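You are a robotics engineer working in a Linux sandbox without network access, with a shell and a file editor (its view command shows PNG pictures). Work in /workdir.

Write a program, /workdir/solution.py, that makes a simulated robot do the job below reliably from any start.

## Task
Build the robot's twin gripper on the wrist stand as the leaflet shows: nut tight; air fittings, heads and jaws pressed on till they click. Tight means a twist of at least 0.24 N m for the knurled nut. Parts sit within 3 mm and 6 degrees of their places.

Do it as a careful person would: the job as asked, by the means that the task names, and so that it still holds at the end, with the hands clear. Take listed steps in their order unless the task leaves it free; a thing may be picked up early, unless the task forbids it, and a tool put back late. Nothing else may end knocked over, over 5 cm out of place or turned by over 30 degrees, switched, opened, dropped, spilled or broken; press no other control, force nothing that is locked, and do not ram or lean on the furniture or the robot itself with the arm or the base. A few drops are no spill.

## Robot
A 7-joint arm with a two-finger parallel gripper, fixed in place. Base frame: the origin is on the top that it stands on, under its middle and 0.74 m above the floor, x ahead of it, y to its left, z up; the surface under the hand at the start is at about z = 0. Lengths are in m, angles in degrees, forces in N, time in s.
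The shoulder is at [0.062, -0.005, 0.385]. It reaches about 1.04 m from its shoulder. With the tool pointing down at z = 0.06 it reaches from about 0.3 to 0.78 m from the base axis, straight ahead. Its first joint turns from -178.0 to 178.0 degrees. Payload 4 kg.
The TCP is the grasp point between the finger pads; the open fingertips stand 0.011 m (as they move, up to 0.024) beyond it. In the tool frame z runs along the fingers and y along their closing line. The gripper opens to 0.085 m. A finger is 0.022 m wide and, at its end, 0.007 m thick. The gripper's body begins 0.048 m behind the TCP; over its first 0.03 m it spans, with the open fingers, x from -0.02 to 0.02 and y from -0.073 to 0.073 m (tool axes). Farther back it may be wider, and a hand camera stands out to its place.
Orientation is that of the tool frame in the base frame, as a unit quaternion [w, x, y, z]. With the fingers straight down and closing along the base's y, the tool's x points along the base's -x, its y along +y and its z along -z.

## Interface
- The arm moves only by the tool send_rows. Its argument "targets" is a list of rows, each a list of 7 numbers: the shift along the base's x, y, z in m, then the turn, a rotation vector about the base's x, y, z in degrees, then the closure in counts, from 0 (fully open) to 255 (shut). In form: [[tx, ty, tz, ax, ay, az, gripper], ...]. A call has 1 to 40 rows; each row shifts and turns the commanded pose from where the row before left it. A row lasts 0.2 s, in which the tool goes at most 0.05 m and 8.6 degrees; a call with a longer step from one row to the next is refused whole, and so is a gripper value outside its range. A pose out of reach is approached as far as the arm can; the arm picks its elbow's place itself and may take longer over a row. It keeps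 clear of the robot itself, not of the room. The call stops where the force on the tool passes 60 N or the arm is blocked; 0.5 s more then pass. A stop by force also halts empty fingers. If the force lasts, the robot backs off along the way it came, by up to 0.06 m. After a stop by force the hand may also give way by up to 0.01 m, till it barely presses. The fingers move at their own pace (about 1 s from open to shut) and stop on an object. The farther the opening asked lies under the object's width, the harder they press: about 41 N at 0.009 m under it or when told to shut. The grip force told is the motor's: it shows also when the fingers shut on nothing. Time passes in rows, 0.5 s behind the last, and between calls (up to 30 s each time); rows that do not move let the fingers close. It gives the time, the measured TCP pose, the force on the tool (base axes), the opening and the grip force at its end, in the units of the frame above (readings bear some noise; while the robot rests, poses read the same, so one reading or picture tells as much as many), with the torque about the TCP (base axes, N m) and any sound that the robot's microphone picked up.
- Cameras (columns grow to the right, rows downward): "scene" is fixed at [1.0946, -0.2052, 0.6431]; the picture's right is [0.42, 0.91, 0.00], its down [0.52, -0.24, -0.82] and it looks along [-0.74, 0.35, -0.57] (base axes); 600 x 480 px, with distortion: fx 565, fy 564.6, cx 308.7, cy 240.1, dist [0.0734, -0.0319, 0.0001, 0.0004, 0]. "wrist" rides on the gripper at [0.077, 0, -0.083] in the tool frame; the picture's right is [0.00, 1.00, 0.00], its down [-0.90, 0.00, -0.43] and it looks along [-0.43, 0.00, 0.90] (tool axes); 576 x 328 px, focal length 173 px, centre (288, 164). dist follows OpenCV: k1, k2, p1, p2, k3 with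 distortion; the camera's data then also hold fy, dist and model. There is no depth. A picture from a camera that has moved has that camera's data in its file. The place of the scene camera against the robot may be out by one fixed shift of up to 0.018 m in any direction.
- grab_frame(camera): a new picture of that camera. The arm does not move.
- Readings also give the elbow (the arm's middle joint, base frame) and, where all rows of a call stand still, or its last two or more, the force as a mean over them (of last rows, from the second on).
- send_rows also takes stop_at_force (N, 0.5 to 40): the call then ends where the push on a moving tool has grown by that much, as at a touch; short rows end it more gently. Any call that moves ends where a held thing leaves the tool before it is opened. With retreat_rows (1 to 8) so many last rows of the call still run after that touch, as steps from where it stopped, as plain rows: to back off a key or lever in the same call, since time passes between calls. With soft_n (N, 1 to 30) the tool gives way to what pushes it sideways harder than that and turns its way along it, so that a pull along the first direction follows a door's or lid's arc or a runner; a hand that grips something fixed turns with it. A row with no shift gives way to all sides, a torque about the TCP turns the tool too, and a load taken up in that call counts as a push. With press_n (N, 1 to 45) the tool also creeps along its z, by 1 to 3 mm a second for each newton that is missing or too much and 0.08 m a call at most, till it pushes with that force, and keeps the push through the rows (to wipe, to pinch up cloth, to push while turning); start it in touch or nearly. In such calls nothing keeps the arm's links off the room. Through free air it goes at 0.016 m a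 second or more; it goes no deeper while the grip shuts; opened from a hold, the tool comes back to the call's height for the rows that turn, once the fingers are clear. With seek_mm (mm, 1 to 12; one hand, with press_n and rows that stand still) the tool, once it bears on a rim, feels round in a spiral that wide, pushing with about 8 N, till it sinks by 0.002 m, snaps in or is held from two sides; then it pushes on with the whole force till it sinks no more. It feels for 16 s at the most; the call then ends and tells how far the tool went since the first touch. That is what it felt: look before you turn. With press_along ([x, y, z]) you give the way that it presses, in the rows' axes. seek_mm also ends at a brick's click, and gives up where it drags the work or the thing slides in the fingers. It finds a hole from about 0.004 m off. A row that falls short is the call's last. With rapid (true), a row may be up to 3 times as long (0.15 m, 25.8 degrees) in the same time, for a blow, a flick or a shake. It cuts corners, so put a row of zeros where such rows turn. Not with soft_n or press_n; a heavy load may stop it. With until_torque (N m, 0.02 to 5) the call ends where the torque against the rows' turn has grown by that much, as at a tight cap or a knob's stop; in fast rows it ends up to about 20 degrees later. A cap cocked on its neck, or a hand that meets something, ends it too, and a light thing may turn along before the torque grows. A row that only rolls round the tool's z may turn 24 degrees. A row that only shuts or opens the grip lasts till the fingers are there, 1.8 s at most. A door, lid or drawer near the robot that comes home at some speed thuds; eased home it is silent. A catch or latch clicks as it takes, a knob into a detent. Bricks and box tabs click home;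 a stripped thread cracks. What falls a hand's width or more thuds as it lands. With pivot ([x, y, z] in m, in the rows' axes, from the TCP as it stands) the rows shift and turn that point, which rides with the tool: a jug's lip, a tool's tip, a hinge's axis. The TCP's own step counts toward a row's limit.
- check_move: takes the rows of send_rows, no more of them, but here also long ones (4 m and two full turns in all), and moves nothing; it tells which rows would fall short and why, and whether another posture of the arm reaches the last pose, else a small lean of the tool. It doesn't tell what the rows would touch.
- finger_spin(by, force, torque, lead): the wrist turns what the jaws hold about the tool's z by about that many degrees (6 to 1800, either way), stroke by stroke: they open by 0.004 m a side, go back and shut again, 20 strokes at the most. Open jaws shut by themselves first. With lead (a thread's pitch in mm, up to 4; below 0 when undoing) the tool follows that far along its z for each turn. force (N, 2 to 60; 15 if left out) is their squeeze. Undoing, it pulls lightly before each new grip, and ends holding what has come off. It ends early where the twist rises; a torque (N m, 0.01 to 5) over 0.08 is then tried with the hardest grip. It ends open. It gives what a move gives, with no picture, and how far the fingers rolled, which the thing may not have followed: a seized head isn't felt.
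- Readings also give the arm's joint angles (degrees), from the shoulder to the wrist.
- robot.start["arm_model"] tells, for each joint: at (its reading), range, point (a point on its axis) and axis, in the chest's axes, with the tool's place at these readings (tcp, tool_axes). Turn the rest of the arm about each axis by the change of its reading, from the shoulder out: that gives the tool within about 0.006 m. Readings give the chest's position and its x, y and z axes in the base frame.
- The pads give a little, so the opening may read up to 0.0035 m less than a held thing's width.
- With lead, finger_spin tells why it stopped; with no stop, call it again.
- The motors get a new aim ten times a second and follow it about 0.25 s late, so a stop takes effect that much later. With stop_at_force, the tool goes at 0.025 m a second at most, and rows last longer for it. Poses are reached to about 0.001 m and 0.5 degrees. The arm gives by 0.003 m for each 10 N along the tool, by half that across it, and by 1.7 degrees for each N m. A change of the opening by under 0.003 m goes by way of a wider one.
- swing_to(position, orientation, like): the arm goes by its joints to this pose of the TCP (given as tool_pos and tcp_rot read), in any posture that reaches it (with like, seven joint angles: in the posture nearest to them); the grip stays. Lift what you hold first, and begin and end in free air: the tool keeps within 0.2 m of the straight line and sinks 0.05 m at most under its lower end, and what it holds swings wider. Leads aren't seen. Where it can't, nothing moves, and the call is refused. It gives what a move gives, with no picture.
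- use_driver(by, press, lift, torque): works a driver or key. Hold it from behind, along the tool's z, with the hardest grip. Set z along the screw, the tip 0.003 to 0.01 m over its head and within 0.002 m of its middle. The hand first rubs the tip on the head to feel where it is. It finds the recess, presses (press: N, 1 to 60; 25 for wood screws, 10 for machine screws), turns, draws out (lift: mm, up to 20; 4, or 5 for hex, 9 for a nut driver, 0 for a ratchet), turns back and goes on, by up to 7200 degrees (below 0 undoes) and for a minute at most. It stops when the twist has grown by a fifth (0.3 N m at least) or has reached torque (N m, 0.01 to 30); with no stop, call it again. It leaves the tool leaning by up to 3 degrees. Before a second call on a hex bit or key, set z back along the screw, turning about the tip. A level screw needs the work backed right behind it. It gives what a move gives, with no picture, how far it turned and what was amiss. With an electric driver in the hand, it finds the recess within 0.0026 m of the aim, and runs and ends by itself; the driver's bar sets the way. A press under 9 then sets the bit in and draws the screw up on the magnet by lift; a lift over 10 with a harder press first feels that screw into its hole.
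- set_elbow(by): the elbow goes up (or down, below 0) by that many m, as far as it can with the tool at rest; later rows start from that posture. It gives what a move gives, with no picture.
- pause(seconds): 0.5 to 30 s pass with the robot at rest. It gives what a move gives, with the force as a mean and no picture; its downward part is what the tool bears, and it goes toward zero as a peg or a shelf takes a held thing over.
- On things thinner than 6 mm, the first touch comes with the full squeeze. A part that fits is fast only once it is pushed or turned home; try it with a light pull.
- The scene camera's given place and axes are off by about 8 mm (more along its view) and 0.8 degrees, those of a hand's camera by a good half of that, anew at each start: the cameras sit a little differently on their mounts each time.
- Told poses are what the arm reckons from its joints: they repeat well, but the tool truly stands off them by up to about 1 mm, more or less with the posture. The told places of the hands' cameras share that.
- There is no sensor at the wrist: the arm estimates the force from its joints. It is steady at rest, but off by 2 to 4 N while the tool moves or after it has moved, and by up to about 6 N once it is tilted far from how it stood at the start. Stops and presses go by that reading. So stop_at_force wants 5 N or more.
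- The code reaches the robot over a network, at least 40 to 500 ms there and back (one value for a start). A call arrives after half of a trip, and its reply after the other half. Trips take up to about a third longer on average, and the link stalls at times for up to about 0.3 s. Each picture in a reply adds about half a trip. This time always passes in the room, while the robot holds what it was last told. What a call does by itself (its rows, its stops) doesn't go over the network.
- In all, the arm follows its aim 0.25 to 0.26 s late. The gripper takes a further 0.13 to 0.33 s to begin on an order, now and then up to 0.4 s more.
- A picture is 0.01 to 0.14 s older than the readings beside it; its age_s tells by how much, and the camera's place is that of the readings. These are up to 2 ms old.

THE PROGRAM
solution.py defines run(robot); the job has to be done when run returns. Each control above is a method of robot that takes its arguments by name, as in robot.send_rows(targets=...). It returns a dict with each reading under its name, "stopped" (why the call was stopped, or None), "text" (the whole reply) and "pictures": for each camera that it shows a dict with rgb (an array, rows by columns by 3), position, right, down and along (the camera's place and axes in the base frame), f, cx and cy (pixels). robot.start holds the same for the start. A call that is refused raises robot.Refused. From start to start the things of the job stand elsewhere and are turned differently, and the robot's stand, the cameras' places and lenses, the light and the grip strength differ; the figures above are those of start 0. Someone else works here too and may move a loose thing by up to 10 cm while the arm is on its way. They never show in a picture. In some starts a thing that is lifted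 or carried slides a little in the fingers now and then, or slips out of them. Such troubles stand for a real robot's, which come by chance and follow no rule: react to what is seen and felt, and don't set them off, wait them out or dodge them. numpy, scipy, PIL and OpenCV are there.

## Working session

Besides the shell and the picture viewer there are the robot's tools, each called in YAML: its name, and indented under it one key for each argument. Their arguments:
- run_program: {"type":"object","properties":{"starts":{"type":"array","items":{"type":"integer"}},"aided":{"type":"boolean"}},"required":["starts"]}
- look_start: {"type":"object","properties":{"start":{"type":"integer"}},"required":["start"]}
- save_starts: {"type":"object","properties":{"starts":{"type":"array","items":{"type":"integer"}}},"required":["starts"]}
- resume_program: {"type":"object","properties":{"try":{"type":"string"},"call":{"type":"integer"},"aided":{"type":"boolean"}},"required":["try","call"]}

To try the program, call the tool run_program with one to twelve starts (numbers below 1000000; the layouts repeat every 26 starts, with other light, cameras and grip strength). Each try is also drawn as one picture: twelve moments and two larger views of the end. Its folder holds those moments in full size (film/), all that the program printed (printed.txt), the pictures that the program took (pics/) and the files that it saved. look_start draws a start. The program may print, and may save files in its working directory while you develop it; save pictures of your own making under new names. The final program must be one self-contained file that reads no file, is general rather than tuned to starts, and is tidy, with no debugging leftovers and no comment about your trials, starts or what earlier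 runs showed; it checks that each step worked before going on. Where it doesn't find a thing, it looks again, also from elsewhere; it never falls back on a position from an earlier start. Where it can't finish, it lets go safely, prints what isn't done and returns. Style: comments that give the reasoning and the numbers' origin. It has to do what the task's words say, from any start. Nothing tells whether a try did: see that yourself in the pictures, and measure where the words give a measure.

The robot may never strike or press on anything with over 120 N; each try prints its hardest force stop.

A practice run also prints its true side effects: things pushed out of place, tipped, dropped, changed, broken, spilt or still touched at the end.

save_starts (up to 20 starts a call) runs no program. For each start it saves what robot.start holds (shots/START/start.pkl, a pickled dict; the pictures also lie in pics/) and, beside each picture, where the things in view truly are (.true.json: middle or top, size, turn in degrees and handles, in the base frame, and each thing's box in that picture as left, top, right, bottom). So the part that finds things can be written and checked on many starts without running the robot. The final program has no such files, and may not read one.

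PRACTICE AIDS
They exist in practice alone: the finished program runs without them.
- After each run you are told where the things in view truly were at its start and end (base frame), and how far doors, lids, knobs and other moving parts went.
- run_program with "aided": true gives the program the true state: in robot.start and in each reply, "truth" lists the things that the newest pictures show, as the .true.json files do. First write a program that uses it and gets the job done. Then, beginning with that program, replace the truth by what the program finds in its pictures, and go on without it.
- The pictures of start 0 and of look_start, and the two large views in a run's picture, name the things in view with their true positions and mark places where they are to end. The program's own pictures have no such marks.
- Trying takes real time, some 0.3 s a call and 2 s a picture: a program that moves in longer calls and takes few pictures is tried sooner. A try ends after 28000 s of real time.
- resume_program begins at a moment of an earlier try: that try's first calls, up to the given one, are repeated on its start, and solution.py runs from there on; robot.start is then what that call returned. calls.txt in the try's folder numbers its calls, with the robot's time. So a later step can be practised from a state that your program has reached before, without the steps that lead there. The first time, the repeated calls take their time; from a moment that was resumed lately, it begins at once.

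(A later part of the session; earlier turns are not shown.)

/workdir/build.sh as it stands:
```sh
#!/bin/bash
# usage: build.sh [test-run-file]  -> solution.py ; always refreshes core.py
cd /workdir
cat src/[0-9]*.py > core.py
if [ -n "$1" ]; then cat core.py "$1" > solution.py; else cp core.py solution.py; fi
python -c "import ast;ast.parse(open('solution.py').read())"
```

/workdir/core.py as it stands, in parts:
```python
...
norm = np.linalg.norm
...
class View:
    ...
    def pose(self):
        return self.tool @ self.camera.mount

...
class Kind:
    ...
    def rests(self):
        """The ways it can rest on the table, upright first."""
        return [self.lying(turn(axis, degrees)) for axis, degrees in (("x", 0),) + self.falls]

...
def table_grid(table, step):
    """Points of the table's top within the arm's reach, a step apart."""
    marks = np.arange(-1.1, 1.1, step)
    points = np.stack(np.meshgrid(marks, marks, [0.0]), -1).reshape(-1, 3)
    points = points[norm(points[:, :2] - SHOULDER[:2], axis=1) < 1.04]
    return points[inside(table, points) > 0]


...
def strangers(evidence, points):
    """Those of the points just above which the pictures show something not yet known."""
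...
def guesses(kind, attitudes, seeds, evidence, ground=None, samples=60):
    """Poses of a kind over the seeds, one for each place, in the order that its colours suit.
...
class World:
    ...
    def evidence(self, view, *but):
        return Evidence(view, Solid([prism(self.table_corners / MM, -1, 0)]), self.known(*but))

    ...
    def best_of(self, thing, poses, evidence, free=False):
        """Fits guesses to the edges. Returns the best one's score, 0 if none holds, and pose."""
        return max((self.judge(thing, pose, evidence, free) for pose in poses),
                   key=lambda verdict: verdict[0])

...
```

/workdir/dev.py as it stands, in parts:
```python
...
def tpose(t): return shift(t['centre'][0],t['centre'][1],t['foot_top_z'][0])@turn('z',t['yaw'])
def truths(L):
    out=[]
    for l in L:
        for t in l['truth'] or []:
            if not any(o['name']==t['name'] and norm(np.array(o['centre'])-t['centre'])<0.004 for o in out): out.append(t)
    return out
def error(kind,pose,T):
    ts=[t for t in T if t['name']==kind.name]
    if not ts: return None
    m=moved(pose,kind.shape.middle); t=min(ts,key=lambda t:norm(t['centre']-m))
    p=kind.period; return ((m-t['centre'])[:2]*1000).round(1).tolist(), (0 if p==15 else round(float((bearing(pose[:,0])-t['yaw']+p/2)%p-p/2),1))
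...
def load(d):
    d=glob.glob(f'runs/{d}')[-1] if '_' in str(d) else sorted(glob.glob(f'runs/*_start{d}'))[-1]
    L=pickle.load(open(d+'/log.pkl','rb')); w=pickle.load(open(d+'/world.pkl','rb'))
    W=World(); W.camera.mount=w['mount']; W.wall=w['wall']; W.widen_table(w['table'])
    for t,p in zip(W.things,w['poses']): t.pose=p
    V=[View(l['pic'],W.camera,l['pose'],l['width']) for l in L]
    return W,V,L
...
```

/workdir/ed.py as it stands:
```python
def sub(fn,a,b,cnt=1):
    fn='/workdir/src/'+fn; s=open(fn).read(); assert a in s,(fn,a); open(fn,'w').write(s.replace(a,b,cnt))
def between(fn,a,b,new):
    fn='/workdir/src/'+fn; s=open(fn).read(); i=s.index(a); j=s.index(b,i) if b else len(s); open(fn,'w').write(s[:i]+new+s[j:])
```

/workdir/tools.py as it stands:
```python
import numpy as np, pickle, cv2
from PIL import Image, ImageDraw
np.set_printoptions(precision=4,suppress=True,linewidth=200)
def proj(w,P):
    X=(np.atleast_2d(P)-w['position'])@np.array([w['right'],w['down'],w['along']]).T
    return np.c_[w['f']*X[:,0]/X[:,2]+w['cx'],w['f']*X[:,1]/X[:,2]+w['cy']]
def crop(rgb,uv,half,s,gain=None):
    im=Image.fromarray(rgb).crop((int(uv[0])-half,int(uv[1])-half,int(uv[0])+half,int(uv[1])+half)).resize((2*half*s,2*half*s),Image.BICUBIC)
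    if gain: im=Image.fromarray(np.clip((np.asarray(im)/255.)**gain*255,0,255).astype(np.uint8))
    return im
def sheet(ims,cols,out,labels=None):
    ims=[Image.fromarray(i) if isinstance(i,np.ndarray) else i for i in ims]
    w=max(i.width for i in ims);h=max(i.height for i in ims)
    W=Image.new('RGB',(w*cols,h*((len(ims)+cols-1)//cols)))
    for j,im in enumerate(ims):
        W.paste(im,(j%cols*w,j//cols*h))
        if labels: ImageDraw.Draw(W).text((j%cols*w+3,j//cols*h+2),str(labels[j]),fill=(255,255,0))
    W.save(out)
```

```bash
cd /workdir; export OMP_NUM_THREADS=1; cat > t7.py <<'E'
from dev import *
import sys
# for each true part: verdict of judge at the true pose and from the guesses, with all others known
for n in sys.argv[1:]:
    W,V,L=load(n); L=L[:next((i for i,l in enumerate(L) if l['width']<.08),len(L))]; V=V[:len(L)][:8]; T=truths(L[:8]); W.views=V
    for p in W.parts: p.pose=None
    for t in T:
        p=next((p for p in W.parts if p.kind.name==t['name'] and p.pose is None),None)
        if p: p.pose=tpose(t)
    for p in W.parts:
        if p.pose is None or not any(k in p.kind.name for k in ('dowel','jaw')): continue
        true,p.pose=p.pose,None; E=[W.evidence(v) for v in V]; rec=[]
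        core.DEBUG=lambda *a: rec.append(np.round(a[2:7],2).tolist())
        s0=W.best_of(p,[true],E)[0]; r0=rec[:]; rec.clear()
        seeds=table_grid(W.table,.003); seeds=strangers(E,seeds[norm(seeds-true[:3,3],axis=1)<.04])
        s1,g=0,None
        if len(seeds): s1,g=W.best_of(p,list(itertools.islice(guesses(p.kind,p.kind.rests()[:1],seeds,E),1)),E)
        e=None if g is None else error(p.kind,g,T)
        if s0<=0 or s1<=0 or abs(e[1])>6: print(n,p.kind.name,'d%.2f'%min(norm(v.pose[:3,3]-true[:3,3]) for v in V),'true',round(s0),r0,'guess',len(seeds),round(s1),rec,e)
        p.pose=true
E
(python t7.py 130 131 132 133 134 135 136 016_start144 016_start145 > v/o1 2>&1 & python t7.py 137 138 139 140 141 142 143 016_start146 016_start147 > v/o2 2>&1; wait); cat v/o1 v/o2
```

```text
130 thin dowel d0.36 true 0 [] guess 0 0 [] None
132 thin dowel d0.41 true 0 [[13.95, 35.14, 0.67, 0.54, 0.0]] guess 0 0 [] None
134 thin dowel d0.42 true 0 [[207.08, 270.19, 0.58, 1.0, 0.01]] guess 23 0 [[211.99, 273.22, 0.58, 1.0, 0.01]] ([-0.9, -1.4], 0)
134 black vee jaw d0.42 true 367 [[555.28, 1275.9, 0.66, 1.0, 0.0]] guess 72 0 [[636.64, 1173.66, 0.32, 1.0, 0.0]] ([0.3, 2.0], -34.0)
135 black vee jaw d0.24 true 1458 [[1900.78, 2348.33, 0.77, 1.0, 0.0]] guess 149 0 [[1954.23, 2349.23, 0.59, 1.0, 0.0]] ([-0.9, -0.1], -4.0)
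136 black vee jaw d0.37 true 333 [[543.5, 787.63, 0.61, 1.0, 0.0]] guess 204 0 [[487.48, 712.74, 0.34, 1.0, 0.04]] ([-1.7, 5.3], -79.6)
137 black vee jaw d0.38 true 162 [[245.88, 333.67, 0.66, 1.0, 0.0]] guess 224 0 [[219.06, 349.21, 0.35, 1.0, 0.0]] ([1.3, -1.3], -18.4)
139 black vee jaw d0.35 true 0 [] guess 9 0 [[1.73, 28.55, 0.57, 0.25, 0.0]] ([-1.2, 7.2], 42.1)
140 black vee jaw d0.31 true 191 [[305.47, 398.16, 0.63, 1.0, 0.0]] guess 208 0 [[303.87, 453.29, 0.48, 1.0, 0.0]] ([-0.3, -2.7], 46.0)
141 black vee jaw d0.39 true 0 [[604.19, 788.1, 0.58, 1.0, 0.0]] guess 237 0 [[609.94, 777.33, 0.57, 1.0, 0.0]] ([0.9, -0.2], 8.6)
142 black vee jaw d0.28 true 0 [[775.29, 1280.37, 0.58, 1.0, 0.0]] guess 141 0 [[727.04, 1223.56, 0.43, 1.0, 0.02]] ([-2.1, 3.2], -28.0)
016_start147 thick dowel d0.23 true 0 [[700.17, 930.04, 0.59, 1.0, 0.02]] guess 33 0 [[707.17, 931.84, 0.58, 1.0, 0.02]] ([0.5, 0.5], 0)
016_start147 black vee jaw d0.29 true 581 [[842.21, 1205.04, 0.69, 1.0, 0.0]] guess 130 0 [[766.88, 1200.0, 0.37, 1.0, 0.06]] ([5.2, -4.5], -65.2)
016_start147 white vee jaw d0.26 true 0 [[1311.22, 1518.98, 0.6, 1.0, 0.01]] guess 126 0 [[1308.42, 1519.94, 0.6, 1.0, 0.01]] ([0.7, 0.6], 0.4)
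```

```bash
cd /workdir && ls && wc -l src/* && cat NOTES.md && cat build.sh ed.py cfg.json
```

```text
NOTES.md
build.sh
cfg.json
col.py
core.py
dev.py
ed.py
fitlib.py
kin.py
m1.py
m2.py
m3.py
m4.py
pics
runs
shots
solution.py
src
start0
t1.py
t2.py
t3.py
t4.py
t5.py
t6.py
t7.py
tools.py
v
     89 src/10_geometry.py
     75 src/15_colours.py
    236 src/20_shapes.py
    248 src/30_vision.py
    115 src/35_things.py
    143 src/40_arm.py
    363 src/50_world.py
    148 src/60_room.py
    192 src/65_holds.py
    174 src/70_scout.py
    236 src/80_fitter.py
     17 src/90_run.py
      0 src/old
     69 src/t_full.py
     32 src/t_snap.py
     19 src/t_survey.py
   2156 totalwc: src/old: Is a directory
```

```bash
cd /workdir && cat src/0* src/10_geometry.py src/20_shapes.py
```

```text
"""Builds the twin gripper on the wrist stand, in the order of the leaflet.

Everything on the table is known by its shape alone. The hand camera finds each
thing by its colours, then fits its edges. The same shapes serve to plan grasps
and paths that touch nothing else. Every step is checked by what the robot
feels, hears and sees; a part that has been moved or has slipped out is looked
for again, stood up if need be, and fitted anew.

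Lengths are in m and angles in degrees, except that shapes are written in mm.
Poses are 4 x 4 matrices.
"""
import copy
import itertools
from dataclasses import dataclass, field
from functools import cached_property, lru_cache, partial

import cv2
import numpy as np
from scipy.spatial import ConvexHull
from scipy.spatial.distance import cdist
from scipy.spatial.transform import Rotation

MM = 0.001
UP = np.array([0.0, 0.0, 1.0])
norm = np.linalg.norm


class Trouble(Exception):
    """A step went wrong; the message says how."""


# ---------------------------------------------------------------- geometry

def shift(x=0.0, y=0.0, z=0.0):
    pose = np.eye(4)
    pose[:3, 3] = x, y, z
    return pose


def turn(axis, degrees):
    i, j = {"x": (1, 2), "y": (2, 0), "z": (0, 1)}[axis]
    cos, sin = np.cos(np.radians(degrees)), np.sin(np.radians(degrees))
    pose = np.eye(4)
    pose[i, i], pose[i, j], pose[j, i], pose[j, j] = cos, -sin, sin, cos
    return pose


def twist(offset, rotation_vector):
    pose = shift(*offset)
    pose[:3, :3] = cv2.Rodrigues(np.radians(np.array(rotation_vector, float)))[0]
    return pose


def inverse(pose):
    back = np.eye(4)
    back[:3, :3] = pose[:3, :3].T
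    back[:3, 3] = -pose[:3, 3] @ pose[:3, :3]
    return back


def moved(pose, points):
    return points @ pose[:3, :3].T + pose[:3, 3]


def step_between(a, b):
    """The shift and the rotation vector, both in base axes, from pose a to pose b."""
    rotation = Rotation.from_matrix(b[:3, :3] @ a[:3, :3].T)
    return b[:3, 3] - a[:3, 3], rotation.as_rotvec(degrees=True)


def nudged(pose, offset, rotation_vector=(0, 0, 0)):
    """The pose shifted, and turned about its own origin, in base axes."""
    result = twist(pose[:3, 3] + offset, rotation_vector)
    result[:3, :3] = result[:3, :3] @ pose[:3, :3]
    return result


def bearing(vector):
    return np.degrees(np.arctan2(vector[1], vector[0]))


def wrapped(degrees):
    return (degrees + 180) % 360 - 180


def angle_of(cosine):
    return np.degrees(np.arccos(np.clip(cosine, -1, 1)))


# ------------------------------------------------------------------ shapes

class Solid:
    """A union of convex pieces, each given by its corners in mm."""

    def __init__(self, pieces):
        self.hulls = [ConvexHull(np.array(piece) * MM) for piece in pieces]
        faces = [np.unique(hull.equations.round(7), axis=0) for hull in self.hulls]
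        self.planes = np.vstack(faces).astype(np.float32)
        self.first = np.cumsum([0] + [len(f) for f in faces[:-1]])
        self.corners = np.vstack([hull.points for hull in self.hulls])
        self.middle = (self.corners.min(0) + self.corners.max(0)) / 2
        self.radius = norm(self.corners - self.middle, axis=1).max()

    def heights(self, points):
        """How far each point (columns) lies above each face (rows)."""
        return self.planes[:, :3] @ points.T.astype(np.float32) + self.planes[:, 3:]

    def gaps(self, points):
        """Distance of each point from each piece: below 0 inside, too small near corners."""
        return np.maximum.reduceat(self.heights(points), self.first)

    def hides(self, points, eye):
        """Whether the line from each point to the eye runs through a piece."""
        # The pieces are shrunk a little, so that a face doesn't hide its own points.
        start = self.heights(points) + 0.3 * MM
        fall = start - (self.heights(eye[None]) + 0.3 * MM)
        crossing = start / np.where(np.abs(fall) < 1e-9, 1e-9, fall)
        enter = np.maximum.reduceat(np.where(fall > -1e-9, crossing, 0), self.first)
        leave = np.minimum.reduceat(np.where(fall <= -1e-9, crossing, 1), self.first)
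        return (np.maximum(enter, 0) < np.minimum(leave, 1)).any(0)


class Shape(Solid):
    """A solid of (material, corners) pieces, with points every `step` mm on faces and edges."""

    def __init__(self, pieces, step):
        super().__init__([corners for _, corners in pieces])
        self.step = step * MM
        self.made_of = [list(MATERIALS).index(material) for material, _ in pieces]
        faces, edges = [], []
        for index, hull in enumerate(self.hulls):
            points, normals = self._face_points(hull)
            bare = self.gaps(points + 0.05 * MM * normals).min(0) > 0
            material = np.full(len(points), self.made_of[index])
            faces.append([a[bare] for a in (points, normals, material)])
            samples = self._edge_points(hull)
            gaps = self.gaps(samples[0])
            gaps[index] = 1
            # Where two pieces of one material meet, the seam doesn't show.
            alike = np.equal(self.made_of, self.made_of[index])
            bare = (gaps > np.where(alike, 0.02 * MM, -0.02 * MM)[:, None]).all(0)
            edges.append([a[bare] for a in samples])
        self.skin, self.normals, self.materials = map(np.concatenate, zip(*faces))
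        self.edges, self.runs, self.flanks = map(np.concatenate, zip(*edges))
        self.sharp = (self.flanks[:, 0] * self.flanks[:, 1]).sum(1) < np.cos(np.radians(25))
        self.cloud = np.vstack([self.skin, self.edges[self.sharp]])

    def _face_points(self, hull):
        a, b, c = hull.points[hull.simplices].transpose(1, 0, 2)
        areas = np.cumsum(norm(np.cross(b - a, c - a), axis=1) / 2)
        count = np.arange(0.5, areas[-1] / self.step ** 2)
        which = np.searchsorted(areas, count * self.step ** 2)
        # Multiples of these two numbers (the R2 sequence) cover a square evenly.
        uv = count[:, None] * [0.7548777, 0.5698403] % 1
        uv = np.where(uv.sum(1, keepdims=True) > 1, 1 - uv, uv)
        points = a[which] + uv[:, :1] * (b - a)[which] + uv[:, 1:] * (c - a)[which]
        return points, hull.equations[which, :3]

    def _edge_points(self, hull):
        """Points on the edges, the piece of edge each stands for, and both faces' normals."""
        samples = []
        for face, corner in itertools.product(range(len(hull.simplices)), range(3)):
            other = hull.neighbors[face, corner]
            flanks = hull.equations[[face, other], :3]
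            if other > face and flanks[0] @ flanks[1] < 0.9999:
                a, b = hull.points[np.delete(hull.simplices[face], corner)]
                count = max(1, round(norm(b - a) / self.step))
                samples += [(a + (b - a) * (i + 0.5) / count, (b - a) / count, flanks)
                            for i in range(count)]
        return [np.array(column) for column in zip(*samples)]

    def outline(self, eye):
        """Indices of the edge points that show from the eye: creases and silhouettes."""
        facing = ((eye - self.edges)[:, None] * self.flanks).sum(2) > 0
        shown = np.flatnonzero((facing[:, 0] != facing[:, 1]) | (self.sharp & facing[:, 0]))
        return shown[~self.hides(self.edges[shown], eye)]


def prism(outline, bottom, top):
    return [(x, y, z) for x, y in outline for z in (bottom, top)]


def block(length, width, bottom, top, x=0, y=0, cut=0):
    """An upright box whose four upright edges are cut off by `cut`."""
    a, b = length / 2, width / 2
    quarter = {(a - cut, b), (a, b - cut)}
    return prism([(x + i * u, y + j * v) for u, v in quarter
                  for i in (-1, 1) for j in (-1, 1)], bottom, top)


def lathe(*profile, x=0, y=0, sides=24):
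    """A turned piece from its (radius, height) profile."""
    angles = np.arange(sides) * 2 * np.pi / sides
    return [(x + r * np.cos(a), y + r * np.sin(a), z) for r, z in profile for a in angles]


def bore(radius, height, x=0, y=0):
    """The mouth of a hole: a disc that barely stands out of the face it lies in."""
    return "hole", lathe((radius, height - 0.1), (radius, height + 0.1), x=x, y=y, sides=16)


def tenon(length, width, bottom, top, chamfer, x=0, y=0):
    return "steel", (block(length, width, bottom, top - chamfer, x, y)
                     + block(length - 2 * chamfer, width - 2 * chamfer, bottom, top, x, y))


# All sizes below were measured by fitting these shapes to close pictures of
# the things. Each origin is the middle of the underside.

def stand_shape():
    """The big dowel hole, and so the blue side, lies toward -x."""
    return Shape([("steel", block(130, 110, 0, 10, cut=12)),
                  ("steel", lathe((33, 10), (33, 42))),
                  ("steel", lathe((46.6, 42), (46.6, 60), sides=48)),
                  ("steel", lathe((5, 60), (5, 95), (4, 96))),
                  ("paper", block(60, 12, 9.9, 10.1, y=-46)),
                  bore(9.1, 60, x=-31), bore(7, 60, x=31)]
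                 + [piece for x in (-50, 50) for y in (-40, 40) for piece in (
                     ("steel", lathe((4.8, 10), (4.8, 13), x=x, y=y, sides=16)),
                     bore(2.4, 13, x, y))], 4)


def leaflet_shape():
    """A card that leans back over its foot; it is read from -y."""
    return Shape([("paper", [(x, y, z) for x in (-210, 210)
                             for y, z in ((-96, 2), (-92, 0), (50, 265), (54, 263))]),
                  ("paper", block(420, 186, 0, 3, y=3))], 8)


def holder_shape():
    return Shape([("paper", block(194, 50, 0, 16, cut=5))], 5)


def dowel_shape(radius):
    return Shape([("mirror", lathe((radius - 1.25, 0), (radius, 1.25),
                                   (radius, 30.75), (radius - 1.25, 32)))], 1.5)


def bar_shape():
    pieces = [("steel", block(254, 44, 0, 12, cut=6))]
    for colour, x in (("blue", -69.6), ("orange", 69.6)):
        pieces += [(colour, block(42.4, 44.2, -0.1, 12.1, x)),
                   tenon(16, 28, 12, 21, 2, np.sign(x) * 69)]
    holes = ((4.15, -113), (8.2, -31), (5.45, 0), (6.2, 31), (4.15, 113))
    return Shape(pieces + [bore(radius, 12, x) for radius, x in holes], 3)


def washer_shape():
    return Shape([("black", lathe((15, 0), (15, 10))), bore(6, 0), bore(6, 10)], 2)


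def nut_shape():
    return Shape([("brass", lathe((10, 0), (10, 9))), ("brass", lathe((17.5, 9), (17.5, 22))),
                  bore(5.4, 0), bore(5.4, 22)], 2)


def fitting_shape():
    """Stem, hexagon (taken as round, as its turn doesn't matter), barrel and cap."""
    return Shape([("brass", lathe((3, 0), (3, 11))), ("brass", lathe((8.2, 11), (8.2, 21.6))),
                  ("brass", lathe((7, 21.6), (7, 33))), ("teal", lathe((7.6, 33), (7.6, 37))),
                  bore(2.9, 37)], 1.5)


def head_shape(colour):
    pieces = [(colour, block(42, 84, 0, 31, cut=3) + block(42, 82, 0, 32, cut=3)),
              ("black", block(22.8, 76, 32, 34)), ("hole", block(17, 29, -0.1, 0.1))]
    for y in (-28, 28):
        pieces += [("steel", block(28, 24, 34, 44.2, y=y)), tenon(14, 8.3, 44.2, 55, 1.3, y=y)]
    return Shape(pieces, 2.5)


def jaw_shape(colour):
    """A foot and, above it, two wedges that leave a vee on either side."""
    wedge = [(0, 4), (9.7, 9), (14, 9), (14, -9), (9.7, -9), (0, -4)]
    return Shape([(colour, block(28, 18, 0, 16)), ("hole", block(15, 9, -0.1, 0.1))]
                 + [(colour, prism([(side * x, y) for x, y in wedge], 16, 44))
                    for side in (-1, 1)], 2)


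def mount_shape():
    """What carries the arm, in the base frame: pedestal, plate, the arm's foot and a post."""
    return Shape([("black", lathe((110, 0), (110, 70))),
                  ("black", block(220, 347, 68, 102, 10, 42.5)),
                  ("white", lathe((52, 100), (52, 400), x=60)),
                  ("black", lathe((46, 100), (46, 112), x=-60, y=160)),
                  ("blue", lathe((30, 100), (30, 900), x=-60, y=160))], 8)


def fingertip(opening):
    """How far the fingertips stand beyond the TCP: each swings on a link 57.1 mm long."""
    return 0.011 + np.sqrt(0.0571 ** 2 - (opening / 2 - 0.0049) ** 2) - 0.0435


@lru_cache(maxsize=None)
def _hand(opening, whole):
    half, tip = opening / 2, fingertip(opening * MM) / MM
    swing = np.arctan2(44, 37) - np.arctan2(tip + 32.5, half - 4.9)
    knuckle = 30.6 + 32 * np.cos(-0.19 - swing), -83.5 + 32 * np.sin(-0.19 - swing)
    # Outlines of one finger in the tool's y and z, each with its half width in x.
    finger = [(11, [(half, tip), (half + 7, tip), (half + 11, tip - 10), (half + 13, tip - 37.5),
                    (half, tip - 37.5)]),
              (13.5, [(half + 1, tip - 37), (half + 14, tip - 37), (half + 31, tip - 47),
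                      (half + 31, tip - 57), (half + 1, tip - 50)]),
              (19.5, [(half + 2, tip - 39), (half + 13, tip - 39), (half + 31, tip - 52),
                      (knuckle[0] + 8, knuckle[1] + 4), (knuckle[0] + 8, knuckle[1] - 8),
                      (20, -92), (7, -77)])]
    pieces = [[(x, side * y, z) for y, z in outline for x in (-depth, depth)]
              for side in (-1, 1) for depth, outline in finger]
    pieces.append(block(76, 76, -90, -60, cut=16))             # palm
    if whole:
        pieces += [lathe((46, -330), (46, -85), sides=8),      # gripper body and wrist
                   block(74, 36, -128, -82, x=67),             # hand camera
                   block(50, 100, -175, -132, x=58),           # the arm's own camera
                   block(30, 40, -132, -83, x=-44)]            # plug
    return Shape([("black", piece) for piece in pieces], 12) if whole else Solid(pieces)


def hand(opening, whole=True):
    """The hand in the tool frame, from the given sizes and from pictures of it.

    Unless whole, only as much of it as the hand camera sees.
    """
    return _hand(int(round(opening / MM)), whole)

cat: 'src/0*': No such file or directory
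```

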